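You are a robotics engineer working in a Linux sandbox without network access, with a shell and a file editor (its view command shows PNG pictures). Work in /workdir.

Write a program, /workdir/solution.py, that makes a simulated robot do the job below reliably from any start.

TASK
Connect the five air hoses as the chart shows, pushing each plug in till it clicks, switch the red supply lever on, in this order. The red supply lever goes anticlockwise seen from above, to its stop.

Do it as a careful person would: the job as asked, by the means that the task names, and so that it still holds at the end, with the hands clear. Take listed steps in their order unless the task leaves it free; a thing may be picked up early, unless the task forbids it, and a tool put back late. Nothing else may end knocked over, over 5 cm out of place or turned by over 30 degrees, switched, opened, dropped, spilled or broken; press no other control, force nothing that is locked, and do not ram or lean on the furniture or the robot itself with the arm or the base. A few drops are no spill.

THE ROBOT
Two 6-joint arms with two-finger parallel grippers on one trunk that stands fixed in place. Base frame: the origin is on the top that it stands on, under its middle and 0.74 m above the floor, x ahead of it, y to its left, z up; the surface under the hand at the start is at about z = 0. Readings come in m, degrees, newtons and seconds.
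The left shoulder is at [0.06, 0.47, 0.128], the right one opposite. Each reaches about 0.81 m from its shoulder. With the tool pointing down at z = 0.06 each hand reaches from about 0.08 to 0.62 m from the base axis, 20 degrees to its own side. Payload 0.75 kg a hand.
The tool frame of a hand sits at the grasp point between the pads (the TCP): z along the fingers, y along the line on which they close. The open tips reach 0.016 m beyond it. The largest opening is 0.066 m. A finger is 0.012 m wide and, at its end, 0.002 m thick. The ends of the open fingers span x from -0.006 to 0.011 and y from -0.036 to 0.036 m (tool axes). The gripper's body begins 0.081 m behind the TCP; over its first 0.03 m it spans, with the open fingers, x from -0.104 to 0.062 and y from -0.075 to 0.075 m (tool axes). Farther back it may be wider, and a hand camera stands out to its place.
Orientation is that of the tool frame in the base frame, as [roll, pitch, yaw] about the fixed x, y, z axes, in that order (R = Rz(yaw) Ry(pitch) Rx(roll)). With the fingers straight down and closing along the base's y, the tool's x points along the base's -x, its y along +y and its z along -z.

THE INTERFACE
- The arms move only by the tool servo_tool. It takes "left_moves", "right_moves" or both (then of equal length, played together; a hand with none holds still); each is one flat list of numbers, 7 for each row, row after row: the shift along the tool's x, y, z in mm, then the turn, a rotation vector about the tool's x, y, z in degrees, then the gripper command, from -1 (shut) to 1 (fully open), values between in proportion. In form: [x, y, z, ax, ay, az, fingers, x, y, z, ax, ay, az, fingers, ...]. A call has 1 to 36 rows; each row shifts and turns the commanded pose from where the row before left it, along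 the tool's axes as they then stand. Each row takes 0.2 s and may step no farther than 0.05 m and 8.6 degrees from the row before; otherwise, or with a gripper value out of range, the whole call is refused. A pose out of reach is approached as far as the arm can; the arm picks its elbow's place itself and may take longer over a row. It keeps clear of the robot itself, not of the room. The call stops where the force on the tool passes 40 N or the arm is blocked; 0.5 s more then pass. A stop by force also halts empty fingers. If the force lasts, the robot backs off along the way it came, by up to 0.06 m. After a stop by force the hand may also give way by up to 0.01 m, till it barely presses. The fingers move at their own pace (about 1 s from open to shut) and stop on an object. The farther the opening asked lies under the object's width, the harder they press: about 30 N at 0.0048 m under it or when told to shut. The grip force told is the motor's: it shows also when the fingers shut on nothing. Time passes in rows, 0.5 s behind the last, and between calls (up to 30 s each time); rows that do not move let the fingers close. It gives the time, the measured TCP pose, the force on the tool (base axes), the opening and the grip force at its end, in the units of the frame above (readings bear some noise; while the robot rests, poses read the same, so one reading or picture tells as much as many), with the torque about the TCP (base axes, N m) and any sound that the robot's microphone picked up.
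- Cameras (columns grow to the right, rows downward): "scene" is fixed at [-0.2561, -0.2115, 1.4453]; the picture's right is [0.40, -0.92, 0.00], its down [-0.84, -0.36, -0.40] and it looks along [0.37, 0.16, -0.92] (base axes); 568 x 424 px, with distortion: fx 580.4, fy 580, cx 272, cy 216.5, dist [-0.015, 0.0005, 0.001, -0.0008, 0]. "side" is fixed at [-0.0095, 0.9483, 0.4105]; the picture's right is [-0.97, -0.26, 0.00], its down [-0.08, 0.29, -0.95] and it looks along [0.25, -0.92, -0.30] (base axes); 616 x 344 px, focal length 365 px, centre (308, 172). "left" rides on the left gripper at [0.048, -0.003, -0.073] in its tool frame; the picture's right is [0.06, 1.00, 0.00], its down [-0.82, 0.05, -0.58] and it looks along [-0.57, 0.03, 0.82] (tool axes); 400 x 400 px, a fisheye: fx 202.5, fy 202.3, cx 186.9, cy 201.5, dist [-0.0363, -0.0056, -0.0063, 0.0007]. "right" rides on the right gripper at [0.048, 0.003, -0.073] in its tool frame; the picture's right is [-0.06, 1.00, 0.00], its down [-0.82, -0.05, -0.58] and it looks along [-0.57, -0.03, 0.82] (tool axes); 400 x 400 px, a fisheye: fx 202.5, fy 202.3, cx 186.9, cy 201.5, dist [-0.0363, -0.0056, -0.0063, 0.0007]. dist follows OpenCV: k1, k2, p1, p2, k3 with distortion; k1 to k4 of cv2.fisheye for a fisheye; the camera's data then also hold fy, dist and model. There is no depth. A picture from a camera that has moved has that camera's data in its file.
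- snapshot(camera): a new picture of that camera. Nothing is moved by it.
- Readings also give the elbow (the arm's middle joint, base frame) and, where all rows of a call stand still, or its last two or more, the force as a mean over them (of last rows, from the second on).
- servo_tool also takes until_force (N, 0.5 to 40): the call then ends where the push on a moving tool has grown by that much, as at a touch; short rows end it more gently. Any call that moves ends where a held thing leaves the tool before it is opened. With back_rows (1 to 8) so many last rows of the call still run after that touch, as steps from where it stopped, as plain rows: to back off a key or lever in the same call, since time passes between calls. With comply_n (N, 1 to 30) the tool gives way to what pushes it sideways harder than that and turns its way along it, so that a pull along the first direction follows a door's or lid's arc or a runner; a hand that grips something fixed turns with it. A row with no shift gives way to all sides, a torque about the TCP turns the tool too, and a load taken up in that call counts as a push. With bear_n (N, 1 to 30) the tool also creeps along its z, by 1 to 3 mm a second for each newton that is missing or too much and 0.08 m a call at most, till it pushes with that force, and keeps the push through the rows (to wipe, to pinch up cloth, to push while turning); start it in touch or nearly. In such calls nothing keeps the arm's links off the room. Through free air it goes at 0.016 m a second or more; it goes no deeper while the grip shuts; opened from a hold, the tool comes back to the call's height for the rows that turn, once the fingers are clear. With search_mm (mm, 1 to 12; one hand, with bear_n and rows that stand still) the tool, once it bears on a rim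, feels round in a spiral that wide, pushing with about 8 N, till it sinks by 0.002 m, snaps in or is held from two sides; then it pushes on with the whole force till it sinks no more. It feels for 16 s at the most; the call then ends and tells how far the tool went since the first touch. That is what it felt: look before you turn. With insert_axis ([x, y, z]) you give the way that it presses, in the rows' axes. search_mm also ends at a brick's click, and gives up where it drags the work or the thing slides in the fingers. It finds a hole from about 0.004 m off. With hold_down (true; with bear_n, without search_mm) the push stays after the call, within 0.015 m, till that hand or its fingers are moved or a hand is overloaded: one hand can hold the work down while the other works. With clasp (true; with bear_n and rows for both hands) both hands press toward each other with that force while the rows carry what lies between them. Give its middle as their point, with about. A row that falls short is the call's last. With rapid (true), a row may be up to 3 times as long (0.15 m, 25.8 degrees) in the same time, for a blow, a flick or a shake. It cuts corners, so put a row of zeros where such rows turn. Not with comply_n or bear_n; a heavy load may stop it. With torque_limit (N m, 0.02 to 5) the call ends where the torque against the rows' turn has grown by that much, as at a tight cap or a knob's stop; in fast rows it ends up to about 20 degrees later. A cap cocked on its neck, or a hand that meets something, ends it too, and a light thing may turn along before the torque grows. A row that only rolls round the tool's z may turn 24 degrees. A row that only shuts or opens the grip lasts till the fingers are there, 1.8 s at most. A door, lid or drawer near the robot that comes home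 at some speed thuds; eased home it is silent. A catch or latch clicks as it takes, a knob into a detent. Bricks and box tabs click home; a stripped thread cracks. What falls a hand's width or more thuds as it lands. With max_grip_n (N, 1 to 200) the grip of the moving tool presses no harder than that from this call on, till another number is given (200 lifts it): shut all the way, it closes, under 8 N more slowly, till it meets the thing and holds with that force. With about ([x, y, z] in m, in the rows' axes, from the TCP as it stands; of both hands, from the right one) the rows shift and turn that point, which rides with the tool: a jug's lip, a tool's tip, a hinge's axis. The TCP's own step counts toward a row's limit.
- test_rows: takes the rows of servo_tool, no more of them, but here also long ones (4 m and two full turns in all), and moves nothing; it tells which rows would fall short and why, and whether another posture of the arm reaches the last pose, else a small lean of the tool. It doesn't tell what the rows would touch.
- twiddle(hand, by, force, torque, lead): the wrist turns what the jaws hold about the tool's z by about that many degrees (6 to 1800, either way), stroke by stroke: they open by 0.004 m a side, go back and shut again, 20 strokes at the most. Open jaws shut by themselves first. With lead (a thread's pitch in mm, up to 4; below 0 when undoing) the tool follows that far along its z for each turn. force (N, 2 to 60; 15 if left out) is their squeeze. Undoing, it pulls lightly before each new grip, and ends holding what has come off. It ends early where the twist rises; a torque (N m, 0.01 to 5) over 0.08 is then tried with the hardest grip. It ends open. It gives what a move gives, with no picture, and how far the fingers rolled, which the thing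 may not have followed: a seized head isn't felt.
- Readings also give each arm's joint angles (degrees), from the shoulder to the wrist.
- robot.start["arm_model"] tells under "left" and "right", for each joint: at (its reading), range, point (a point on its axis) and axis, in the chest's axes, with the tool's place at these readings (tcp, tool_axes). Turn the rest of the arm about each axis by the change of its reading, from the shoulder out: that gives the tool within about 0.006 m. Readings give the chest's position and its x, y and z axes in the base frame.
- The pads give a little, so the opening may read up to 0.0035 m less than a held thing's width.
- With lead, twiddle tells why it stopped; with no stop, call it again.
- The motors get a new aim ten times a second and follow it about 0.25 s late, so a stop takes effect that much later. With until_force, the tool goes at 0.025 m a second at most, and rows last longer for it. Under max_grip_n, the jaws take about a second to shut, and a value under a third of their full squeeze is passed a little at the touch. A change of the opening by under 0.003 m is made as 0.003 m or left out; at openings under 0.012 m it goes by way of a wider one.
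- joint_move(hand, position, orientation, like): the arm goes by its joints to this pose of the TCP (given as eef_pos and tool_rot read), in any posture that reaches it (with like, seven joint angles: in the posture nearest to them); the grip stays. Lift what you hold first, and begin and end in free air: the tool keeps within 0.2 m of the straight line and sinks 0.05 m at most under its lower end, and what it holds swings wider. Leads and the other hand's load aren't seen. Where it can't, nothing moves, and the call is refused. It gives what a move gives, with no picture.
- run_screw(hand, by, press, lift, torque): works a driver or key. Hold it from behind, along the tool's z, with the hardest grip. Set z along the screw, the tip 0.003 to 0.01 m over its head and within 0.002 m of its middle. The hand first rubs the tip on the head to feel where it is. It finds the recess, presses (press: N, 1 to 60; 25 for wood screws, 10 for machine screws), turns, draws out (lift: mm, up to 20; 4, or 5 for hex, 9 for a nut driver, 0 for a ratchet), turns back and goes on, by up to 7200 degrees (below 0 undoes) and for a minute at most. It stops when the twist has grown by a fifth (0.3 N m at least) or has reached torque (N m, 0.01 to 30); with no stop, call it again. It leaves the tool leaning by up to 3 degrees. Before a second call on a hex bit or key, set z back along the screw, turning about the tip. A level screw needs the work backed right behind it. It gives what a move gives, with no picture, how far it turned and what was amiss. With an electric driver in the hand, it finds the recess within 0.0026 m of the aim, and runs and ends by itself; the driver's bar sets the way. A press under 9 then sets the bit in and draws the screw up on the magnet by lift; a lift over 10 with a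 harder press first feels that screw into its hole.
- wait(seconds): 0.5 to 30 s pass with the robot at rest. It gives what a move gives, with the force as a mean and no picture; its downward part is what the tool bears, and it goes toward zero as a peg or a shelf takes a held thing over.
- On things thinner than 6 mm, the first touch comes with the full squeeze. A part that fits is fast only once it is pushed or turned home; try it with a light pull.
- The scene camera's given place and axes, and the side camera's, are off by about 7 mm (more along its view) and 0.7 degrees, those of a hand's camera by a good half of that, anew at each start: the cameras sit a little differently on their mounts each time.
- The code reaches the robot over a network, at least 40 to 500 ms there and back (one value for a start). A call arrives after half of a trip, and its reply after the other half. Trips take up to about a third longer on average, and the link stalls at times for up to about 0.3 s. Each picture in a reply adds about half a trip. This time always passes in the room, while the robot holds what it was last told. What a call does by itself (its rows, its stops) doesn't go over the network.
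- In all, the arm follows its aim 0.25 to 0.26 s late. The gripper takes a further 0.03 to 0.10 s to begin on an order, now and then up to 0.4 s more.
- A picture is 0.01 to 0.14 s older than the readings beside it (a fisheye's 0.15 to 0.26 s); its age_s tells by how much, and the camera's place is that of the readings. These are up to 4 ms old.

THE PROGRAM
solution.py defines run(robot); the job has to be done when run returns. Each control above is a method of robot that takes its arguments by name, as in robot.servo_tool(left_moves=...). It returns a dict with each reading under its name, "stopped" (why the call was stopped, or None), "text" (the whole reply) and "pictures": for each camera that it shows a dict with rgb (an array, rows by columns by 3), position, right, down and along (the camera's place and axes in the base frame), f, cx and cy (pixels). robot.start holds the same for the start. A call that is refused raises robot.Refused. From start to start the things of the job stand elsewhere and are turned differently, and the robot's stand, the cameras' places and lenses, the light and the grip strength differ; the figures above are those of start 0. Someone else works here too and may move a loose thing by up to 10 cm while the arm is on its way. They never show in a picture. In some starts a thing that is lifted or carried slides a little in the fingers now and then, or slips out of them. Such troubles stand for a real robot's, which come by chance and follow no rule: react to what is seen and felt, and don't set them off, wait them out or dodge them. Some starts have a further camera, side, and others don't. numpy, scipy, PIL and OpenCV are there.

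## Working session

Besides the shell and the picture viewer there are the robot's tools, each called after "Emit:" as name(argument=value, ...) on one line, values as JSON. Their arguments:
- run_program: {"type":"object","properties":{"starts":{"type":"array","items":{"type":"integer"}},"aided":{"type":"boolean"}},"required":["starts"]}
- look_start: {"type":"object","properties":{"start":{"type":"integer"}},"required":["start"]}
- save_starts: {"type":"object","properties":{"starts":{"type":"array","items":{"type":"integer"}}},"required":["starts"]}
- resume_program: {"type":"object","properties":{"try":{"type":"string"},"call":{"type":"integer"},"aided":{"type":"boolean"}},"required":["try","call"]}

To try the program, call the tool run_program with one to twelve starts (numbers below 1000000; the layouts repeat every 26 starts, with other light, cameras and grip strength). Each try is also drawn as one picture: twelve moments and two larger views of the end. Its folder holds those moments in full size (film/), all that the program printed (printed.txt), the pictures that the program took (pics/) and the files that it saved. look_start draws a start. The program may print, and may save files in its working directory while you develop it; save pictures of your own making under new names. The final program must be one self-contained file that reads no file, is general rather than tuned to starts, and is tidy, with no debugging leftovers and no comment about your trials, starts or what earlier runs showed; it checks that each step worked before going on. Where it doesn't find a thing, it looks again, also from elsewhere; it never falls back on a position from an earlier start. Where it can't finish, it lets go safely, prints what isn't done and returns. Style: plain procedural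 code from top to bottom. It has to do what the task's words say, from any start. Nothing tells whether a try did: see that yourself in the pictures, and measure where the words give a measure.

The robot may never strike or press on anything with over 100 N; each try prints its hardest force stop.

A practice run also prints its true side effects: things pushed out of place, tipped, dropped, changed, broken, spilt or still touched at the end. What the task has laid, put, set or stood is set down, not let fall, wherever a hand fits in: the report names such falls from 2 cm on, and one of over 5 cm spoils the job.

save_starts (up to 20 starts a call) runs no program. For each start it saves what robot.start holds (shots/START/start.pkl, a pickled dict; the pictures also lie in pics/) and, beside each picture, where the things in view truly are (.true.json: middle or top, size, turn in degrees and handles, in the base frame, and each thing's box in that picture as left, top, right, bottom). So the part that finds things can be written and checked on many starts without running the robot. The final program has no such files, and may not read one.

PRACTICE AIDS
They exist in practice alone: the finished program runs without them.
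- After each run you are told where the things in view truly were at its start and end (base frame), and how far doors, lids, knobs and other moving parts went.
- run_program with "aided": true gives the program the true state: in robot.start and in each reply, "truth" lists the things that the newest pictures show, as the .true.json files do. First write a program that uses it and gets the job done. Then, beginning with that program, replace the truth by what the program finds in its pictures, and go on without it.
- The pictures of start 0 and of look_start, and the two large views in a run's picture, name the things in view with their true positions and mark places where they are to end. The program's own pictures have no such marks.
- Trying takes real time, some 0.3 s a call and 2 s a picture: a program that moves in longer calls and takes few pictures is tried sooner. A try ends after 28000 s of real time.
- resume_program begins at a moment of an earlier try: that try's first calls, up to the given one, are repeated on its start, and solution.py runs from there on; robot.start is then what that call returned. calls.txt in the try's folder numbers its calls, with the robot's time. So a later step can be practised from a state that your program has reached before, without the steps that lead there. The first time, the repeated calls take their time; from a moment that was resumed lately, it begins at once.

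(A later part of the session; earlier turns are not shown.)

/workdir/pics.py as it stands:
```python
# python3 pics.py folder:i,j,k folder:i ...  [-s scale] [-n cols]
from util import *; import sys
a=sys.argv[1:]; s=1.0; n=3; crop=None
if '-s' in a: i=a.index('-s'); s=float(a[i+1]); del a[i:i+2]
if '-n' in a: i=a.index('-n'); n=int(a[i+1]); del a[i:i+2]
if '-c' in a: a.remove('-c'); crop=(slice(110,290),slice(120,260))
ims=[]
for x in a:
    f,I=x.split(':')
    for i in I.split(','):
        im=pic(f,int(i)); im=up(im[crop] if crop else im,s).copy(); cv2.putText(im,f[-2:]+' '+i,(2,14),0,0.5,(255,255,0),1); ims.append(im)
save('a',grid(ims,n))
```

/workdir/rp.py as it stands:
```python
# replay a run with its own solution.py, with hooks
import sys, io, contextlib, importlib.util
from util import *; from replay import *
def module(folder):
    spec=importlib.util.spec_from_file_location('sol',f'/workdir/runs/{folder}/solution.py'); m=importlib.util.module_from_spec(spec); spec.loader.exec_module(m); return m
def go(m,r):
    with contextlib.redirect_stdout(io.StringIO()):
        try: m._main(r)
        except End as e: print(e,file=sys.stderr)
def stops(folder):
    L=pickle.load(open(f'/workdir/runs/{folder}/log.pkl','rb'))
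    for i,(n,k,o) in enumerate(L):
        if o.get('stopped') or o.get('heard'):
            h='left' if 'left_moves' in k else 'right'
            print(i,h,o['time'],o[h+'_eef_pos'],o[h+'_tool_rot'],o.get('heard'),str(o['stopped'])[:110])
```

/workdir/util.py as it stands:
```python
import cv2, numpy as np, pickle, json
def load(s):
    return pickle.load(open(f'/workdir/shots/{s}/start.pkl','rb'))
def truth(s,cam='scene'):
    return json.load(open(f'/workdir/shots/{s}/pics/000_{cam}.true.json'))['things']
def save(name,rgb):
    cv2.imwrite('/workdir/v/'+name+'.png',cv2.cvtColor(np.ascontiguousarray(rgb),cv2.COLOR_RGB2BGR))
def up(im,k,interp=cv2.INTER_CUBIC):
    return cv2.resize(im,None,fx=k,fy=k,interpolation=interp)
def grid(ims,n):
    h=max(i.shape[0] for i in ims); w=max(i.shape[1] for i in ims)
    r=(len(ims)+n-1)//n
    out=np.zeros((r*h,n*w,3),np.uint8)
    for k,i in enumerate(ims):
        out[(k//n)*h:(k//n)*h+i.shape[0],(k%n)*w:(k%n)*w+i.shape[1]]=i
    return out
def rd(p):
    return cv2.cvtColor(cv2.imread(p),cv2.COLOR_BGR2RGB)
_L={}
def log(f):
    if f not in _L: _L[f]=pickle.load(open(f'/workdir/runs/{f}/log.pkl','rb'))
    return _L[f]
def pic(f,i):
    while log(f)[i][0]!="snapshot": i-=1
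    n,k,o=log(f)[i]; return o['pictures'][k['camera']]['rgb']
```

```bash
cd /workdir; awk '/^697 right/,/NOT SEATED/' runs/020_start12/dev.txt | grep -v pic | cut -c1-150 | sed -n '1,60p'
```

```text
697 right blue [ 0.13  -0.133] [-76.   0.  10.] 0.038 grasp 2.1 cost 3.2 -> MAIN 1 
   down [0.6 0.1 0.3] gap 2.2 [-0.7  2.1  3.5] width 17.0 lifted 17.0
   press -40.0 0 [-41.7  -3.2  -5.9] [2.8 1.6 4. ] [ -2.8 -10.1  -0.6] 17.0 
   press -32.0 0 [-32.4  -2.   -3.7] [3.  2.6 5.8] [ -3.6 -11.2  -0.9] 17.0 
   press -26.0 0 [-26.6  -0.2  -2. ] [3.3 2.7 6.8] [ -3.7 -11.7  -2.4] 17.0 
   press -22.0 0 [-23.   -0.6  -0.7] [3.8 3.  7.1] [ -3.7 -11.6  -0.4] 17.0 
   press -19.0 0 [-20.   -0.   -0.4] [4.3 3.  7.3] [ -3.9 -11.1  -0.8] 17.0 
   held True score 0.42 body 1.00 hose 1.00 [ 5.1  0.1 10.3] [-1.  12.3  3.1] TRUTH err [0.4 1.6 0.2] pitch err -2.0
   mouth [-0.   0.2 -0. ] [0. 0. 0.]
   press -15.5 0 [-14.2   0.4  -1.9] [3.6 2.8 8.2] [0.7 5.2 1.8] 17.0 
   press -13.0 0 [-14.1   0.3  -2. ] [4.1 2.6 9.2] [-1.1 -0.7  0.2] 17.0 
   press -10.5 0 [-13.   -0.   -1.9] [ 5.4  2.6 10.1] [-2.  -7.5 -1.5] 17.0 
   press -8.0 0 [-9.1 -1.1 -1.5] [ 5.9  3.2 10.9] [-3.7 -8.5 -1.2] 17.0 
   press -5.5 0 [-6.7  0.6  1.8] [ 6.5  2.9 10. ] [ -5.  -12.5  -2.1] 17.0 
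   press -3.0 0 [-2.  -0.8  1.4] [6.  3.3 9.3] [ -3.6 -10.8  -0.3] 17.0 
   press -22.0 0 [-15.9  -0.8  -5.1] [ 4.   3.7 11.3] [2.8 9.6 0.3] 17.0 
   press -15.5 0 [-15.4  -1.4  -5.2] [ 4.   4.4 13.3] [-0.4 -1.2 -2.4] 17.0 
   press -13.0 0 [-13.1  -0.9  -1.9] [ 4.   4.8 14.3] [-1.6 -6.  -2.2] 17.0 
   press -10.5 0 [-10.6   0.3   1.8] [ 4.1  4.7 13.4] [-3.1 -9.  -1.4] 17.0 
   press -8.0 0 [-8.1  0.8  2.7] [ 4.1  4.2 12. ] [-2.  -5.2 -0.5] 17.0 
   press -5.5 0 [-6.1  0.4  2.7] [ 4.4  4.  10.7] [-2.4 -6.9 -0.6] 17.0 
   press -3.0 0 [-3.5 -0.1  2.4] [4.7 4.1 9.4] [-2.9 -6.7  0.5] 17.0 
   press -22.0 0 [-16.8  -0.3  -4.2] [ 2.7  4.2 11.4] [2.3 9.5 0.2] 17.0 
   press -15.5 0 [-16.6   0.   -3.9] [ 3.2  4.2 13.4] [-1.8 -5.6 -2.5] 17.0 
   press -13.0 0 [-13.8  -0.6  -2.2] [ 3.6  4.5 14.5] [-1.5 -4.6 -2.5] 17.0 
   press -10.5 0 [-10.7  -0.4  -0. ] [ 3.7  4.7 14.5] [-2.  -6.8 -2.4] 17.0 
   press -8.0 0 [-8.4  0.4  1.9] [ 3.9  4.5 13.5] [-2.5 -8.1 -1.8] 17.0 
   press -5.5 0 [-6.1 -0.4  2.2] [ 4.2  4.8 12.4] [-3.1 -8.  -1.6] 17.0 
   press -3.0 0 [-4.2  1.5  3.4] [ 4.8  4.  10.7] [-3.  -9.9 -0.8] 17.0 
   press -0.5 0 [-1.9  0.7  2.1] [4.8 3.6 9.7] [-3.  -9.   0.1] 17.0 
   press 2.0 0 [0.2 0.1 0.6] [4.8 3.6 9.4] [-4.  -8.1 -0.4] 17.0 
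   press 4.0 2 [ 2.1 -0.  -0.8] [4.8 3.6 9.8] [ -5.7 -10.6  -0.7] 17.0 
   press 5.0 4 [ 3.5  0.1 -1. ] [ 4.8  3.6 10.3] [-6.6 -3.5  1.6] 17.0 
   press 6.0 8 [ 4.5  0.  -0.9] [ 4.8  3.5 10.8] [-13.6 -13.8  -3.2] 17.0 
   press 8.0 13 [ 9.3 -0.3 -0.6] [ 4.8  3.7 11.1] [-16.4  -9.5  -3.7] 17.0 
   press 12.3 18 [10.4 -0.2 -0.9] [ 4.8  3.8 11.5] [-19.2 -12.9  -3.4] 17.0 
   STOPPED right 780.5 stopped in row 3 (right hand): the arm was blocked; the commanded pose is now the measured one
   press 13.4 23 [10.1 -0.4 -0.8] [ 4.8  4.  11.9] [0.  3.  2.6] 17.0 
   STOPPED right 782.1 stopped in row 5 (right hand): the arm was blocked; the commanded pose is now the measured one
   press 13.1 28 [10.4 -0.2 -0.1] [ 4.8  4.1 12. ] [0.9 5.3 4.5] 17.0 
   press 8.4 0 [ 9.9 -0.2  1. ] [ 4.8  4.2 11.5] [ -5.4 -15.4 -12.5] 17.0 
   press 6.9 0 [9.3 1.9 2.4] [ 4.8  3.2 10.3] [-1.8 -5.1 -3.2] 25.5 
   again
   press 13.3 10 [10.7 -0.1  0.8] [4.8 3.3 9.9] [-15.5 -11.9  -0.9] 17.0 
   press 13.7 18 [12.  -0.6  2.1] [4.8 3.6 8.8] [-21.4 -15.4  -1.4] 17.0 
   STOPPED right 791.5 stopped in row 3 (right hand): the arm was blocked; the commanded pose is now the measured one
   press 15.0 23 [11.9 -0.9  2.1] [4.8 4.1 7.8] [-0.1  0.7  2.2] 17.0 
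   STOPPED right 793.1 stopped in row 5 (right hand): the arm was blocked; the commanded pose is now the measured one
   press 14.9 28 [13.4 -1.   2. ] [4.8 4.6 6.7] [1.  2.6 1.5] 17.0 
   STOPPED right 794.7 stopped in row 5 (right hand): the arm was blocked; the commanded pose is now the measured one
   press 15.6 32 [13.7 -0.7  1.4] [4.8 4.9 6. ] [2.7 7.7 3.7] 17.0 
   press 11.7 0 [13.6 -0.7  1.5] [4.8 5.2 5.3] [ -6.  -15.7   0.7] 17.0 
   press 10.6 0 [13.3  2.3  3.1] [4.8 4.1 3.8] [-2.8 -8.  -0.9] 25.5 
   again
   press 17.3 10 [13.8 -0.3  1.4] [4.8 4.2 3. ] [-18.8 -22.6  -0.2] 16.6 
   STOPPED right 802.7 stopped in row 4 (right hand): the arm was blocked; the commanded pose is now the measured one
   press 15.6 23 [15.5 -0.5  2.1] [4.8 4.5 2. ] [1.9 5.1 3.5] 15.9 
   STOPPED right 804.3 stopped in row 5 (right hand): the arm was blocked; the commanded pose is now the measured one
   press 15.6 28 [15.6 -0.4  2.1] [4.8 4.7 0.9] [0.7 1.8 2.5] 15.9 
   STOPPED right 805.9 stopped in row 5 (right hand): the arm was blocked; the commanded pose is now the measured one
```

```bash
cd /workdir; cat > t41.py <<'E'
import re,glob,sys,numpy as np
rows=[]
for f in sorted(sum([glob.glob('runs/%s_start*/dev.txt'%r) for r in sys.argv[1:]],[])):
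    cur=None
    for l in open(f):
        s=l.strip()
        g=re.match(r'\d+ (left|right) (\w+) .*-> (.*?)\s*(PINNED)?$',s)
        if g:
            cur=dict(f=f[5:-8],hand=g[1][0],col=g[2][:3],port=g[3][:10],press=[],re=0); rows.append(cur); continue
        if cur is None: continue
        if s.startswith('held True'):
            n=[float(x) for x in re.findall(r'-?\d+\.?\d*',s.split('hose')[1])]
            cur['held']=n[1:]
        if s.startswith('again'): cur['re']+=1
        if s.startswith('press'):
            n=[float(x) for x in re.findall(r'-?\d+\.?\d*',s)]
            if n[1]>=13: cur['press'].append((n[1],n[2:5],n[8:11],cur['re'],'SNAP' in s))
rows=[r for r in rows if r['press']]
for r in sorted(rows,key=lambda r:(r['port'],r['hand'])):
    sn=[p for p in r['press'] if p[4]]
    h=r['held']; p=r['press'][0]
    print(r['f'][1:3]+r['f'][9:].rjust(3),r['port'].replace('SUPPLY ','').replace('CYLINDER ','C').replace('START ','S').replace('MAIN ','M').ljust(3),r['hand'],r['col'],('%d/%d'%(sn[0][0],sn[0][3]) if sn else 'none').ljust(5),'x%3.0f z%3.0f yw%3.0f p%3.0f r%3.0f'%(h[0],h[2],h[3],h[4],h[5]),'pe%5.1f'%h[9] if len(h)>9 else '', 'd%.1f'%p[1][0])
E
python3 t41.py 016 020
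```

```text
16  0 CA  r red 28/0  x  4 z 10 yw  1 p 10 r  0 pe  1.3 d8.2
16  1 CA  r red 23/0  x  1 z 14 yw  1 p -2 r-17 pe  2.4 d10.5
16 12 CA  r red 23/0  x  3 z 10 yw  0 p 12 r  1 pe -2.2 d9.1
16  2 CA  r red 23/0  x  3 z 10 yw -1 p  0 r  1 pe  1.1 d9.2
16  3 CA  r red 23/1  x  3 z 11 yw -0 p 11 r  0 pe  1.9 d7.0
16  4 CA  r red 18/0  x  1 z  9 yw -1 p 11 r 30 pe -0.6 d10.4
16  6 CA  r red 23/0  x  2 z  9 yw -1 p -2 r  1 pe  2.4 d9.2
16  7 CA  r red 28/2  x  2 z  9 yw  1 p -2 r  2 pe  2.7 d9.4
20 10 CA  r red 18/1  x  2 z 12 yw -0 p  8 r -1 pe  2.0 d8.9
20 11 CA  r red 18/0  x  2 z 10 yw  0 p 12 r  1 pe -1.4 d10.2
20 13 CA  r red 23/0  x  0 z 10 yw -0 p -2 r  0 pe  2.9 d9.6
20 14 CA  r red 23/1  x  2 z 10 yw  1 p -2 r -0 pe  1.7 d9.1
20 16 CA  r red 23/1  x  1 z 10 yw  1 p -0 r-22 pe  0.9 d9.5
20  2 CA  r red 18/0  x  3 z 10 yw -2 p -0 r  0 pe  2.4 d9.8
20  5 CA  r red 23/0  x  3 z  8 yw  1 p -4 r  2 pe  1.1 d9.9
20  9 CA  r red 23/0  x  2 z 10 yw -2 p -2 r  1 pe  2.5 d9.3
16  0 CB  r bla 18/0  x  5 z 12 yw -1 p -0 r -3 pe  1.4 d9.2
16  1 CB  r bla 23/0  x  0 z 12 yw  0 p  6 r  1 pe  3.6 d9.0
16 12 CB  r bla 28/0  x  3 z 13 yw -0 p -2 r -0 pe  2.2 d9.6
16  2 CB  r bla 23/1  x  3 z 13 yw  1 p  7 r -2 pe  3.9 d9.7
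16  3 CB  r bla 28/1  x  2 z 12 yw  1 p -8 r -3 pe  6.9 d6.5
16  4 CB  r bla 23/0  x  1 z 16 yw  1 p 20 r 11 pe  1.1 d9.2
16  6 CB  r bla 23/1  x  3 z 13 yw -0 p  7 r  1 pe  2.7 d8.8
16  7 CB  r bla 23/0  x  2 z 13 yw  1 p  8 r -1 pe  1.3 d9.8
20 10 CB  r bla 23/0  x  1 z 16 yw  1 p 19 r 30 pe  1.9 d9.5
20 11 CB  r bla 28/1  x  1 z 14 yw  1 p  6 r -2 pe  4.3 d7.6
20 12 CB  r bla 23/1  x -0 z 12 yw -1 p  9 r -1 pe  1.4 d9.8
20 13 CB  r bla 23/1  x  1 z 13 yw  0 p  7 r  1 pe  2.9 d6.7
20 14 CB  r bla 23/1  x -0 z 13 yw  0 p  7 r -0 pe  2.9 d6.6
20 16 CB  r bla 23/1  x  0 z 12 yw  1 p  8 r  1 pe  2.5 d6.8
20  2 CB  r bla 28/1  x  0 z 13 yw  1 p  7 r -2 pe  2.8 d9.9
20  5 CB  r bla 28/1  x  2 z 11 yw  2 p  8 r -1 pe  2.3 d8.6
20  9 CB  r bla 23/0  x  1 z 14 yw  1 p  6 r 12 pe  2.8 d9.4
16  6 M1  l blu 23/2  x  1 z 11 yw  0 p  8 r  2 pe  1.3 d9.4
16  7 M1  l blu 18/0  x  1 z 13 yw  1 p 19 r -0 pe  0.3 d10.5
20 10 M1  l blu 23/0  x  1 z 12 yw -1 p  6 r  2 pe  2.9 d8.6
20 11 M1  l blu 23/1  x  1 z 12 yw  0 p 17 r  1 pe  1.7 d9.5
20 12 M1  l blu none  x  0 z 11 yw -1 p 14 r -0 pe  3.4 d9.2
20 12 M1  l blu 23/3  x  7 z 10 yw  0 p 29 r -2 pe  0.5 d10.3
20 13 M1  l blu 23/0  x  2 z 11 yw  1 p 17 r  2 pe  2.0 d9.8
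20 16 M1  l blu 18/1  x  3 z  9 yw  0 p 13 r-20 pe  1.3 d6.3
20  2 M1  l blu 18/0  x  3 z 10 yw -1 p 19 r  1 pe -0.7 d9.9
20  5 M1  l blu 23/0  x  2 z 14 yw  0 p 19 r -1 pe  1.3 d9.6
20  9 M1  l blu 23/0  x  2 z 10 yw -0 p  9 r -1 pe -0.4 d9.7
16  0 M1  r blu 23/4  x  2 z  3 yw  0 p  7 r-10 pe  0.8 d9.4
16  1 M1  r blu 18/4  x -2 z 15 yw  0 p 12 r 18 pe  0.9 d9.6
16 12 M1  r blu 23/0  x  2 z 12 yw -1 p  9 r  1 pe  0.7 d10.4
16  2 M1  r blu 23/1  x  2 z 11 yw  0 p  8 r  0 pe  3.1 d10.4
16  3 M1  r blu 23/1  x  2 z 13 yw -1 p  9 r -1 pe  0.6 d10.4
16  4 M1  r blu 23/0  x -0 z 14 yw -0 p 17 r  1 pe  2.3 d9.9
20 12 M1  r blu none  x  7 z 18 yw  1 p  3 r 26 pe  4.1 d9.3
20 14 M1  r blu none  x-10 z 21 yw -1 p  9 r 30 pe  1.3 d9.8
16  0 M14 l yel 23/0  x  4 z 11 yw  0 p 11 r 16 pe -2.3 d9.2
16  1 M14 l yel 23/0  x  2 z 10 yw -1 p 11 r  0 pe -2.5 d9.2
16 12 M14 l yel 23/0  x  2 z 10 yw  1 p 10 r  0 pe -2.0 d10.2
16  2 M14 l yel 18/0  x  3 z  9 yw  0 p 19 r 10 pe -0.7 d10.3
16  3 M14 l yel 18/0  x  2 z  9 yw  0 p 11 r  0 pe -1.9 d9.3
16  4 M14 l yel 23/0  x  2 z  9 yw -1 p 11 r  0 pe -2.2 d8.9
16  6 M14 l yel 23/0  x  2 z 11 yw -0 p 12 r  0 pe -2.0 d9.2
16  7 M14 l yel 23/0  x  2 z 11 yw -0 p 10 r -0 pe -0.6 d9.6
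20 10 M14 l yel 23/0  x  1 z 10 yw -0 p 12 r  2 pe -2.4 d8.6
20 11 M14 l yel 23/0  x  1 z 10 yw -1 p 11 r  2 pe -1.3 d10.0
20 12 M14 l yel 23/0  x  2 z 10 yw -0 p 11 r  1 pe -2.1 d9.2
20 13 M14 l yel 23/0  x  3 z 10 yw  0 p 10 r  9 pe -1.1 d9.2
20 14 M14 l yel 18/0  x  3 z  9 yw -0 p 11 r  1 pe -0.9 d10.0
20 16 M14 l yel 28/0  x  2 z 10 yw  0 p 13 r  1 pe -3.3 d8.2
20  2 M14 l yel 23/0  x  4 z  9 yw  0 p 20 r  0 pe -2.2 d9.3
20  5 M14 l yel 18/0  x  2 z  9 yw -0 p 10 r -0 pe -0.3 d9.7
20  9 M14 l yel none  x  2 z 12 yw -1 p  8 r  2 pe  1.5 d9.5
20  9 M14 l yel 23/0  x  3 z  7 yw -0 p 24 r 31 pe -0.3 d8.6
16 12 M2  l bla 18/2  x  3 z 13 yw  1 p  7 r 29 pe  1.0 d9.6
16  0 M2  r bla 28/1  x -4 z 13 yw  0 p  7 r -3 pe  3.5 d9.5
16  1 M2  r bla 28/0  x  0 z 12 yw  1 p -4 r -2 pe  3.1 d9.0
16  2 M2  r bla 28/0  x -1 z 19 yw -1 p 18 r 22 pe  1.3 d10.2
16  3 M2  r bla 28/1  x  3 z 13 yw  1 p 17 r -3 pe  2.2 d7.3
16  4 M2  r bla 28/1  x  1 z 12 yw  1 p  8 r -3 pe  1.8 d9.9
16  6 M2  r bla 23/0  x  0 z 13 yw -0 p  7 r  9 pe  1.4 d10.0
16  7 M2  r bla 23/1  x  2 z 12 yw -0 p  8 r -1 pe  2.1 d10.1
20 10 M2  r bla 23/0  x  1 z 11 yw -1 p  5 r -0 pe  3.1 d9.1
20 11 M2  r bla 23/1  x  3 z 12 yw  1 p  7 r -0 pe  2.1 d9.9
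20 12 M2  r bla 28/0  x  4 z 12 yw  0 p  8 r -2 pe  1.5 d10.1
20 13 M2  r bla 28/1  x  1 z 12 yw -0 p  7 r  0 pe  2.0 d10.0
20 14 M2  r bla 28/1  x -1 z 12 yw -0 p  6 r  0 pe  2.6 d10.1
20 16 M2  r bla 28/0  x  3 z 13 yw  1 p  7 r -0 pe  1.8 d10.0
20  2 M2  r bla 28/1  x  0 z 12 yw -0 p  7 r  2 pe  2.3 d10.1
20  5 M2  r bla 23/0  x  1 z 12 yw  1 p  7 r 10 pe  1.7 d10.0
20  9 M2  r bla 23/1  x  1 z 11 yw  2 p  7 r  1 pe  2.1 d9.3
16  1 M4  l red 23/0  x  2 z 11 yw -1 p 13 r  2 pe -0.9 d10.6
16 12 M4  l red 23/1  x  2 z 12 yw  1 p  9 r  1 pe  1.2 d10.2
16  2 M4  l red 23/2  x  6 z 12 yw  0 p  6 r  0 pe  0.7 d9.7
16  4 M4  l red none  x  2 z -5 yw -1 p -6 r -8 pe  1.7 d8.8
16  6 M4  l red 23/2  x  2 z 11 yw  1 p  8 r  1 pe  1.9 d9.1
16  7 M4  l red 23/0  x  3 z 13 yw  0 p  7 r-16 pe  2.2 d9.4
20 12 M4  l red 23/0  x  1 z 11 yw  0 p  9 r  1 pe  1.3 d10.7
20 13 M4  l red 23/1  x  2 z 11 yw -1 p  8 r  0 pe  2.9 d9.5
20 16 M4  l red none  x  1 z 13 yw  1 p  6 r -0 pe  3.4 d9.8
20  5 M4  l red 28/1  x  2 z 13 yw  0 p  8 r  0 pe  1.8 d8.5
20  9 M4  l red 28/1  x  3 z 13 yw  1 p  8 r -4 pe  1.9 d9.0
16  0 M4  r red 23/0  x  3 z 13 yw  0 p 20 r-11 pe  0.6 d9.6
16  3 M4  r red 23/1  x  3 z 14 yw  1 p 17 r -0 pe  3.7 d10.7
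16  4 M4  r red 23/0  x  1 z 12 yw -0 p  8 r  1 pe  1.5 d10.0
20 10 M4  r red 23/0  x  2 z 10 yw  1 p  3 r -1 pe  1.7 d9.2
20 11 M4  r red 23/0  x  2 z 10 yw  1 p 15 r  1 pe  0.5 d9.9
20 14 M4  r red 28/0  x  0 z 11 yw  1 p  8 r  1 pe  0.3 d10.5
20 16 M4  r red 18/0  x  4 z  6 yw  0 p 20 r  1 pe -0.0 d10.4
20  2 M4  r red 28/1  x -0 z 16 yw -0 p 15 r  4 pe  2.0 d9.6
16  0 S1  l gre 23/0  x  3 z 10 yw -0 p -2 r  2 pe  2.6 d8.9
16  1 S1  l gre 23/0  x  3 z 12 yw  2 p  8 r  1 pe  2.0 d10.0
16 12 S1  l gre 23/0  x  1 z 11 yw -1 p  7 r  1 pe  2.2 d9.7
16  2 S1  l gre 23/0  x  2 z 13 yw  0 p  7 r  3 pe  2.4 d9.8
16  3 S1  l gre 18/0  x  1 z 12 yw  0 p  8 r  3 pe  2.1 d9.7
16  4 S1  l gre 28/0  x  3 z 11 yw -0 p  8 r  2 pe  1.6 d9.6
16  6 S1  l gre 23/0  x  2 z 10 yw  1 p  8 r  1 pe  2.2 d9.2
16  7 S1  l gre 18/0  x  3 z 10 yw -0 p  8 r  1 pe  1.4 d8.3
20 10 S1  l gre 23/0  x  2 z 11 yw -1 p  8 r  0 pe  1.4 d9.5
20 11 S1  l gre 28/0  x  1 z 12 yw -0 p  8 r  1 pe  1.6 d9.8
20 12 S1  l gre 23/0  x  2 z 11 yw  0 p  8 r  2 pe  2.3 d10.0
20 13 S1  l gre 28/0  x  2 z 11 yw -0 p  9 r  1 pe  0.8 d9.7
20 14 S1  l gre 23/1  x  2 z 11 yw  1 p  8 r  2 pe  1.5 d9.4
20 16 S1  l gre 32/1  x  2 z 11 yw  1 p  7 r  1 pe  2.6 d9.0
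20  2 S1  l gre 28/0  x  1 z 12 yw -0 p  6 r  2 pe  2.1 d9.9
20  5 S1  l gre 23/0  x  3 z 12 yw  1 p  9 r -0 pe  1.6 d8.8
16  0 S2  l yel 23/0  x  4 z  9 yw -0 p 12 r  0 pe -1.8 d9.5
16  1 S2  l yel 23/0  x  2 z 10 yw -0 p 12 r  0 pe -1.8 d8.9
16 12 S2  l yel 28/1  x  4 z 16 yw  0 p 10 r 25 pe -1.5 d5.9
16  2 S2  l yel 18/0  x  2 z 11 yw -2 p 19 r 32 pe -0.9 d10.3
16  3 S2  l yel 28/0  x  4 z 10 yw  1 p 10 r  1 pe -1.4 d7.4
16  4 S2  l yel 23/0  x  3 z 11 yw  0 p 21 r  0 pe -1.2 d9.6
16  6 S2  l yel 23/0  x  2 z  9 yw  0 p 12 r  2 pe -2.7 d8.2
16  7 S2  l yel 23/0  x  4 z 11 yw  0 p -1 r -2 pe  2.5 d8.2
20 10 S2  l yel 18/0  x  2 z 12 yw  1 p 22 r  0 pe -0.3 d9.7
20 11 S2  l yel 18/0  x  2 z 10 yw -0 p 12 r  1 pe -1.2 d10.2
20 12 S2  l yel 18/0  x  2 z 10 yw  0 p -1 r -2 pe  1.3 d10.7
20 13 S2  l yel 23/0  x  3 z  9 yw  1 p 13 r  1 pe -1.6 d8.8
20 14 S2  l yel 23/0  x  3 z  9 yw  0 p 12 r  1 pe -2.3 d9.3
20 16 S2  l yel 23/0  x  3 z 10 yw  0 p 13 r  0 pe -2.4 d8.8
20  2 S2  l yel 18/0  x  3 z 10 yw  2 p 20 r-24 pe -2.0 d8.8
20  5 S2  l yel none  x  3 z 12 yw -0 p  8 r  1 pe  1.8 d8.1
20  9 S2  l yel 23/0  x  3 z 10 yw  1 p 12 r  1 pe -1.9 d8.8
16  0 P1  l gre 18/0  x  2 z 10 yw -0 p  7 r-13 pe  1.9 d9.8
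16  1 P1  l gre 23/0  x -0 z 12 yw  0 p 18 r  2 pe  1.4 d10.2
16 12 P1  l gre 18/0  x  1 z 12 yw -0 p 20 r -0 pe -0.6 d10.4
16  2 P1  l gre 18/0  x  2 z 12 yw  0 p 18 r -0 pe  1.3 d10.6
16  3 P1  l gre 23/0  x  1 z 14 yw  0 p  8 r-10 pe  0.8 d8.7
16  4 P1  l gre 23/0  x  1 z 10 yw -0 p 11 r -2 pe -2.2 d9.2
16  6 P1  l gre 23/0  x  2 z  9 yw -1 p 15 r 30 pe -1.0 d8.8
16  7 P1  l gre 23/0  x  1 z 13 yw  0 p  7 r  2 pe  2.8 d8.6
20 10 P1  l gre 28/0  x  2 z 11 yw -1 p  8 r  1 pe  2.1 d8.7
20 11 P1  l gre 23/1  x  1 z 12 yw -1 p  7 r  3 pe  2.6 d9.7
20 12 P1  l gre 23/0  x  1 z 12 yw -1 p  7 r  0 pe  1.3 d9.6
20 13 P1  l gre 23/0  x  1 z 12 yw  0 p 19 r  3 pe  1.9 d10.4
20 14 P1  l gre 23/0  x -0 z 12 yw -1 p  8 r  2 pe  1.5 d9.7
20 16 P1  l gre 23/0  x  1 z 10 yw  1 p 11 r  0 pe -2.0 d9.2
20  2 P1  l gre 23/0  x  1 z 13 yw  0 p 18 r  2 pe  1.5 d10.8
20  5 P1  l gre 28/0  x  2 z 12 yw -0 p  8 r  1 pe  1.3 d9.1
20  9 P1  l gre 28/1  x  2 z 12 yw -1 p  9 r  1 pe  0.9 d9.3
16  1 P2  l blu 23/0  x  1 z 10 yw  0 p -2 r  1 pe  1.1 d9.7
16 12 P2  l blu 28/0  x  1 z 11 yw  1 p  7 r  1 pe  2.7 d9.8
16  3 P2  l blu 28/0  x  2 z 12 yw -0 p  8 r  1 pe  1.5 d9.5
16  4 P2  l blu 23/1  x  2 z 11 yw  1 p  9 r  3 pe  0.9 d9.9
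16  6 P2  l blu 23/0  x  2 z 14 yw  0 p 10 r 30 pe  1.4 d9.2
16  7 P2  l blu 18/0  x  3 z 15 yw  0 p 11 r 30 pe -0.7 d10.1
20 10 P2  l blu 23/0  x  2 z 11 yw -1 p  7 r -1 pe  1.5 d8.7
20 11 P2  l blu 23/0  x -1 z 13 yw  1 p -1 r  0 pe  2.2 d9.1
20 12 P2  l blu 23/0  x  4 z  8 yw  1 p 22 r  1 pe -1.5 d9.4
20 13 P2  l blu 23/0  x  2 z  9 yw  0 p 14 r  1 pe -1.4 d9.3
20 14 P2  l blu 23/0  x  1 z 18 yw  0 p 10 r 37 pe -0.7 d9.3
20 16 P2  l blu 28/0  x  2 z 12 yw  0 p  9 r  0 pe  1.1 d8.9
20  2 P2  l blu 23/0  x  4 z  8 yw  0 p 12 r -0 pe -2.6 d9.1
20  5 P2  l blu 23/0  x  2 z 12 yw  1 p  8 r  0 pe  1.8 d9.2
20  9 P2  l blu 23/1  x  3 z 12 yw  0 p  2 r  4 pe  1.9 d9.2
```

```bash
cd /workdir; cat harvest.py; cat t28.py; cat replay.py; ls *.pkl; du -sh runs; df -h /workdir | tail -1
```

```text
# python3 harvest.py folder -> sets/held_<folder>.pkl
from rp import *
import copy
f=sys.argv[1]; m=module(f); r=Replay(f); H=[]; orig=m.see_held_plug
def hook(arm,cam,held,*a,**k):
    c={k:v for k,v in cam.items() if k not in('soft','image','free','things')}
    a2=copy.copy(arm); a2.fingers=None
    H.append(dict(f=f,i=r.i,arm=a2,cam=c,before=held.numbers.copy(),colour=held.colour,truth=r.truth,first=not hasattr(held,'note')))
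    return orig(arm,cam,held,*a,**k)
m.see_held_plug=hook
go(m,r); pickle.dump(H,open(f'sets/held_{f}.pkl','wb')); print(f,len(H))
from t27 import *
import sys
# chain the fits as the program would
C=list(cases('sets/held_012*'))
for PP,PZ in eval(sys.argv[1]):
    core.PP,core.PZ=PP,PZ; E=[]; prev=None
    for h in C:
        held=Record(arm=h['arm'],colour=h['colour'],numbers=h['before'].copy() if h['first'] else prev.copy())
        ok=see_held_plug(h['arm'],h['cam'],held); prev=held.numbers; e=err(h,held.numbers)
        x=(tool_pose(h['arm'])[0])[0]
        E.append((*e,h['first'],ok,h['i']))
        if len(sys.argv)>2 and (not ok or abs(e[1])>6 or abs(e[2])>1.6): print(h['f'][-2:],h['i'],h['colour'],'first' if h['first'] else '',ok,held.note,held.numbers[:3]*1000,held.numbers[3:],'zerr %.1f dp %.1f tipz %.1f'%e)
    E=np.array(E)
    for k in (1,0):
        e=E[(E[:,3]==k)]; print(PP,PZ,k,len(e),'ok',e[:,4].sum(),'tipz med %.2f mad %.2f n>1.6 %d | dp med %.1f mad %.1f n>6 %d'%(np.median(e[:,2]),np.median(abs(e[:,2]-np.median(e[:,2]))),(abs(e[:,2])>1.6).sum(),np.median(e[:,1]),np.median(abs(e[:,1]-np.median(e[:,1]))),(abs(e[:,1])>6).sum()))
import pickle, numpy as np
class End(Exception): pass
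class Replay:
    class Refused(Exception): pass
    def __init__(s, folder, stop=None, loose=False):
        s.log = pickle.load(open(f'/workdir/runs/{folder}/log.pkl','rb')); s.start = s.log[0][2]; s.i = 0; s.stop = stop or len(s.log); s.truth = s.start.get('truth'); s.loose=loose; s.last=s.start
    def __getattr__(s, name):
        def call(**k):
            s.i += 1
            if s.i >= s.stop: raise End('end of log')
            n, kk, out = s.log[s.i]
            if n != name:
                if s.loose and name!='snapshot': s.i-=1; return s.last
                if s.loose:
                    while s.log[s.i][0]!='snapshot': s.i+=1
                    n,kk,out=s.log[s.i]
                else: raise End(f'call {s.i}: {name} but log has {n}')
            if n!='snapshot': s.last=out
            if out.get('truth'): s.truth = out['truth']
            return out
        return call
R.pkl
cal.pkl
held.pkl
held2.pkl
j0.pkl
j12.pkl
j3.pkl
j5.pkl
m1.pkl
obs.pkl
2.8G	runs
/dev/vda        252G  5.2G   76G   7% /
```

```bash
cd /workdir; cat > t42.py <<'E'
import re,glob,sys,numpy as np
R=[]
for f in sorted(sum([glob.glob('runs/%s_start*/dev.txt'%r) for r in sys.argv[1:]],[])):
    for l in open(f):
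        s=l.strip()
        g=re.match(r'\d+ (left|right) (\w+) \[.*?\] \[(.*?)\]',s)
        if g: a=[float(x) for x in g[3].split()]; col=g[2]; first=True
        if s.startswith('held True') and 'TRUTH' in s:
            n=[float(x) for x in re.findall(r'-?\d+\.?\d*',s.split('hose')[1])][1:]
            if first: R.append((col,a[1],a[2],n[4]-a[2],n[4]+n[9]-a[2],n[3],n[5],n[2],n[0],n[6],n[7],n[8]))
            first=False
import collections
A=np.array([r[1:] for r in R]); C=np.array([r[0] for r in R])
for lo,hi in ((-30,-8),(-8,-5),(-5,-4),(-4,-3),(-3,-2),(-2,-1),(-1,0),(0,1),(1,2),(2,3),(3,4),(4,6),(6,30)):
    k=(A[:,2]>=lo)&(A[:,2]<hi); t=A[k,3]
    if k.sum(): print(lo,hi,k.sum(),'true-prior mean %.1f sd %.1f'%(t.mean(),t.std()), np.sort(t).round(0).astype(int) if k.sum()<14 else np.percentile(t,[0,10,50,90,100]).round(1))
print('yaw',np.percentile(A[:,4],[0,5,25,50,75,95,100]))
print('truth err',np.percentile(A[:,8:11],[5,25,50,75,95],axis=0))
k=np.abs(A[:,2])<4
for name,j in (('z',6),('x',7)): print(name,np.percentile(A[k,j],[0,5,25,50,75,95,100]))
pe=A[:,3]-A[:,2]
print('zerr vs pe',np.polyfit(pe[k],A[k,10],1),'xerr',np.polyfit(pe[k],A[k,8],1),'z vs pe',np.polyfit(pe[k],A[k,6],1))
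E
python3 t42.py 016 020
```

```text
-30 -8 2 true-prior mean -7.3 sd 1.8 [-9 -6]
-8 -5 5 true-prior mean -3.3 sd 1.8 [-6 -5 -3 -2 -1]
-5 -4 1 true-prior mean -1.2 sd 0.0 [-1]
-4 -3 16 true-prior mean -0.3 sd 0.7 [-1.6 -1.  -0.4  0.6  0.7]
-3 -2 41 true-prior mean -0.4 sd 0.6 [-1.9 -0.9 -0.3  0.3  0.9]
-2 -1 40 true-prior mean 0.0 sd 0.6 [-0.9 -0.5  0.   0.6  2.3]
-1 0 17 true-prior mean -0.1 sd 1.0 [-1.7 -1.4 -0.1  0.7  1.9]
0 1 16 true-prior mean -0.1 sd 1.1 [-1.7 -1.6 -0.2  1.3  2.8]
1 2 16 true-prior mean -0.3 sd 0.7 [-1.5 -1.1 -0.4  0.5  1.5]
2 3 8 true-prior mean 0.2 sd 0.4 [0 0 0 0 0 0 0 1]
3 4 3 true-prior mean 2.4 sd 1.8 [0 2 5]
4 6 3 true-prior mean 3.9 sd 0.8 [3 4 5]
6 30 3 true-prior mean 10.5 sd 0.5 [10 11 11]
yaw [-2.1  -1.1  -0.4   0.1   0.7   1.25  2.8 ]
truth err [[-0.2  0.4 -1.7]
 [ 0.5  0.9 -0.8]
 [ 1.1  1.2 -0.3]
 [ 1.6  1.6  0.2]
 [ 2.5  2.3  0.8]]
z [ 8.    9.26 10.2  11.4  12.5  14.4  21.  ]
x [-10.5   -0.12   1.1    1.8    2.7    3.42   5.1 ]
zerr vs pe [-0.18123379 -0.12918407] xerr [0.27497474 0.86551868] z vs pe [ 0.4021139  11.12032399]
```

```bash
cd /workdir; grep -E "look " runs/020_start9/dev.txt | cut -c1-210 | sed -n '5,10p;20,30p'; awk '/^1075 left/,/clicked/' runs/020_start13/dev.txt | grep -E "held|mouth|press 5.0|pic" | cut -c1-150; python3 pics.py 020_start9:305,307,340,344,350,1030,1032,1034 -n 4 -s 1
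```

```text
  look 6 blu(0.26,0.30,71) yel(0.16,0.03,-91) blu(0.13,-0.02,-99) gre(0.32,0.13,-84) yel(0.17,0.38,87) bla(0.26,-0.01,46) gre(0.29,0.48,95)
  look 3 yel(0.17,0.05,-99) blu(0.13,-0.02,-99) gre(0.32,0.13,-85) blu(0.26,0.30,70) yel(0.26,0.39,79) bla(0.26,-0.01,47) gre(0.29,0.48,94)
  look 3 yel(0.17,0.05,-99) blu(0.13,-0.02,-98) blu(0.26,0.30,69) yel(0.25,0.39,71) bla(0.26,-0.01,46) gre(0.30,0.47,68)
  look 12 yel(0.17,0.05,-98) blu(0.13,-0.02,-102) blu(0.26,0.30,73) bla(0.26,-0.01,52) gre(0.37,0.37,97)?
  look 12 yel(0.17,0.06,-94) blu(0.26,0.31,81) bla(0.26,-0.01,51) gre(0.36,0.37,97)
  look 3 yel(0.19,0.07,-126) bla(0.26,-0.01,46) gre(0.37,0.37,80)
  look 7 yel(0.35,0.05,4) gre(0.36,0.36,89)?
  look 7 yel(0.35,0.04,-1) gre(0.36,0.36,90)
  look 7 yel(0.32,0.06,-19) gre(0.36,0.36,91)?
  look 3 gre(0.36,0.36,87)
  look 3 gre(0.36,0.36,88)
  look 3 gre(0.36,0.36,86)
   [pic 558 left]
   [pic 565 left]
   held True score 0.40 body 0.56 hose 1.00 [2.7 0.2 9.9] [ 0.1 11.4  6.5] TRUTH err [ 0.3  1.2 -0. ] pitch err -1.5
   mouth [0.  0.3 0. ] [0. 0. 0.]
   press 5.0 4 [ 0.9 -0.8  0.3] [-19.1 -25.5  13.6] [-6.3 16.9  0.1] 16.8 
   [pic 588 left]
   held True score 0.41 body 0.56 hose 0.90 [2.7 0.2 9.6] [ 0.4 10.7  7.5] TRUTH err [0.9 0.9 0.1] pitch err -1.1
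   mouth [0.  0.6 0.2] [ 0.   0.5 -0.5]
   press 5.0 4 [-0.1 -2.3  2. ] [-22.1 -26.7  11.9] [-6.3 16.7 -0.7] 16.8 
   [pic 618 left]
   held True score 0.40 body 0.56 hose 0.95 [2.6 0.1 9.8] [ 0.2 10.9  7.3] TRUTH err [1.  1.4 0.3] pitch err -0.9
   mouth [-0.1  0.6 -0. ] [ 0.   0.5 -0.5]
   press 5.0 4 [-0.4 -4.2  3. ] [-20.5 -21.2   8.9] [0.7 3.8 1.8] 16.8 
   [pic 648 left]
   held True score 0.39 body 0.68 hose 0.80 [ 2.4  0.  10.4] [ 1.7 10.2  7.6] TRUTH err [1.1 0.9 0.1] pitch err -0.8
   mouth [0.  0.5 0.1] [ 0.   0.5 -0.5]
   press 5.0 4 [ 0.2 -2.8  1. ] [ -6.3 -13.4   9.2] [-3.5  3.5  3.7] 16.8 
   [pic 678 left]
   held True score 0.39 body 0.60 hose 1.00 [2.7 0.2 9.6] [ 0.3 10.4  7.8] TRUTH err [0.6 0.7 0.3] pitch err -1.3
   mouth [-0.   0.6  0. ] [ 0.   0.5 -0.5]
   press 5.0 4 [ 0.9 -1.4  1.6] [ -7.2 -14.5   8.4] [-7.5  9.9  1.2] 16.8 
   [pic 708 left]
   held True score 0.41 body 0.56 hose 1.00 [2.7 0.2 9.6] [0.1 9.5 9.3] TRUTH err [0.3 0.8 0.1] pitch err -1.1
   mouth [-0.   0.3 -0. ] [ 0.   0.5 -0.5]
   press 5.0 4 [ 2.6 -0.6  0.6] [ -6.8 -14.1   9.1] [-6.6  9.2  1.8] 16.8 
```

View /workdir/v/a.png

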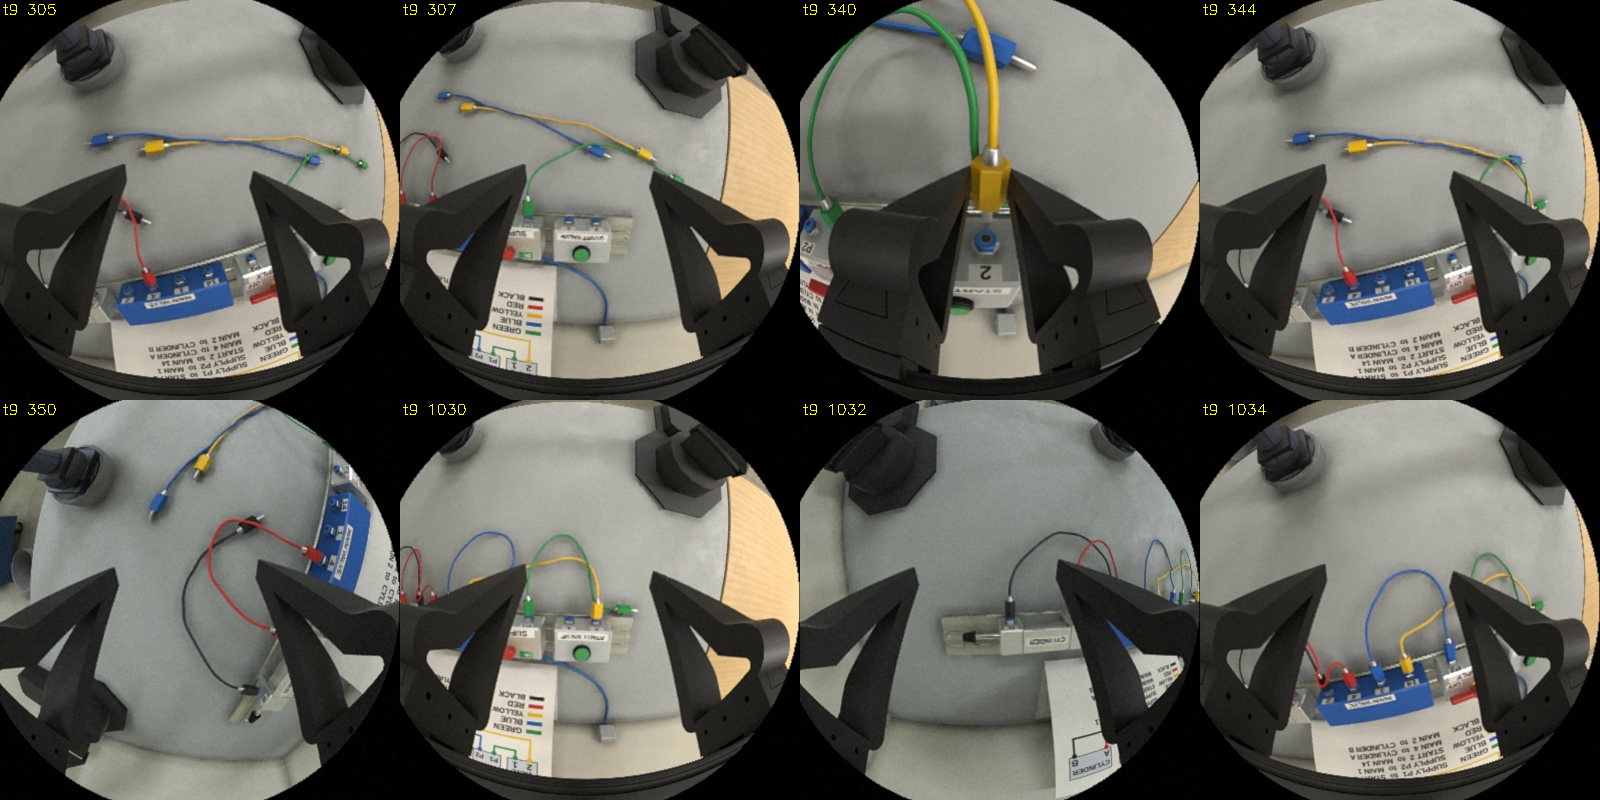

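```bash
cd /workdir; awk '/^1075 left/,/clicked/' runs/020_start13/dev.txt | grep -E "press" | cut -c1-100 | sed -n '1,20p'; python3 pics.py 020_start13:547,551,565,708 020_start12:815,839,855,893 -n 4 -s 1
```

```text
   press -40.0 0 [-25.1  16.3  -5.3] [-0. -2.  4.] [-0.6 14.4  0.2] 16.8 
   press -32.0 0 [-22.   13.7  -4.5] [-2. -4.  6.] [-2.5 14.6 -1. ] 16.8 
   press -26.0 0 [-18.9  11.1  -2.2] [-4.  -6.   7.1] [-2.8 15.4 -1.7] 16.8 
   press -22.0 0 [-16.8   9.7  -1.9] [-6.  -8.   8.1] [-3.5 16.3 -1.8] 16.8 
   press -19.0 0 [-15.5   8.9  -1.3] [ -7.8 -10.    8.7] [-3.3 16.4 -2.6] 16.8 
   press -15.5 0 [-12.9   7.9  -0.2] [ -9.1 -12.    8.8] [-0.6 10.7  0.1] 16.8 
   press -13.0 0 [-11.7   6.5  -1. ] [ -9.8 -14.    9.3] [-2.6 17.8 -2.3] 16.8 
   press -10.5 0 [-9.7  5.  -1.4] [-10.1 -16.   10. ] [-3.5 17.3 -1.4] 16.8 
   press -8.0 0 [-7.6  3.9 -1.4] [-10.3 -17.9  10.8] [-3.9 18.9 -1.6] 16.8 
   press -5.5 0 [-5.6  2.8 -1.2] [-10.3 -19.3  11.3] [-5.  18.1 -2.8] 16.8 
   press -3.0 0 [-2.1  1.8 -0.8] [-10.7 -20.2  11.7] [-5.5 21.6 -2.9] 16.8 
   press -22.0 0 [-10.1   4.1  -7.1] [-12.7 -22.2  13.7] [10.3 -1.4 -1.9] 16.8 
   press -15.5 0 [-9.6  3.7 -4.7] [-14.8 -24.1  15.7] [ 0.3 14.9 -4.1] 16.8 
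   press -13.0 0 [-8.   2.7 -1.2] [-16.8 -25.4  16.3] [-1.3 19.1 -4.6] 16.8 
   press -10.5 0 [-7.8  2.3  0.3] [-18.1 -26.6  16.2] [-2.5 21.3 -4.3] 16.8 
   press -8.0 0 [-6.7  2.   1.6] [-18.8 -27.6  15.4] [-3.  23.2 -4.1] 16.8 
   press -5.5 0 [-4.8  0.5  1.5] [-19.1 -27.8  14.6] [-3.7 24.6 -3.6] 16.8 
   press -3.0 0 [-3.  -0.1  0.3] [-19.1 -27.8  14.4] [-4.5 23.6 -2.7] 16.8 
   press -0.5 0 [-1.9 -0.9  0.2] [-19.1 -27.4  14.3] [-4.9 21.9 -1.9] 16.8 
   press 2.0 0 [-1.5 -1.4  0.3] [-19.1 -26.6  14.2] [-5.1 23.7 -3.3] 16.8 
```

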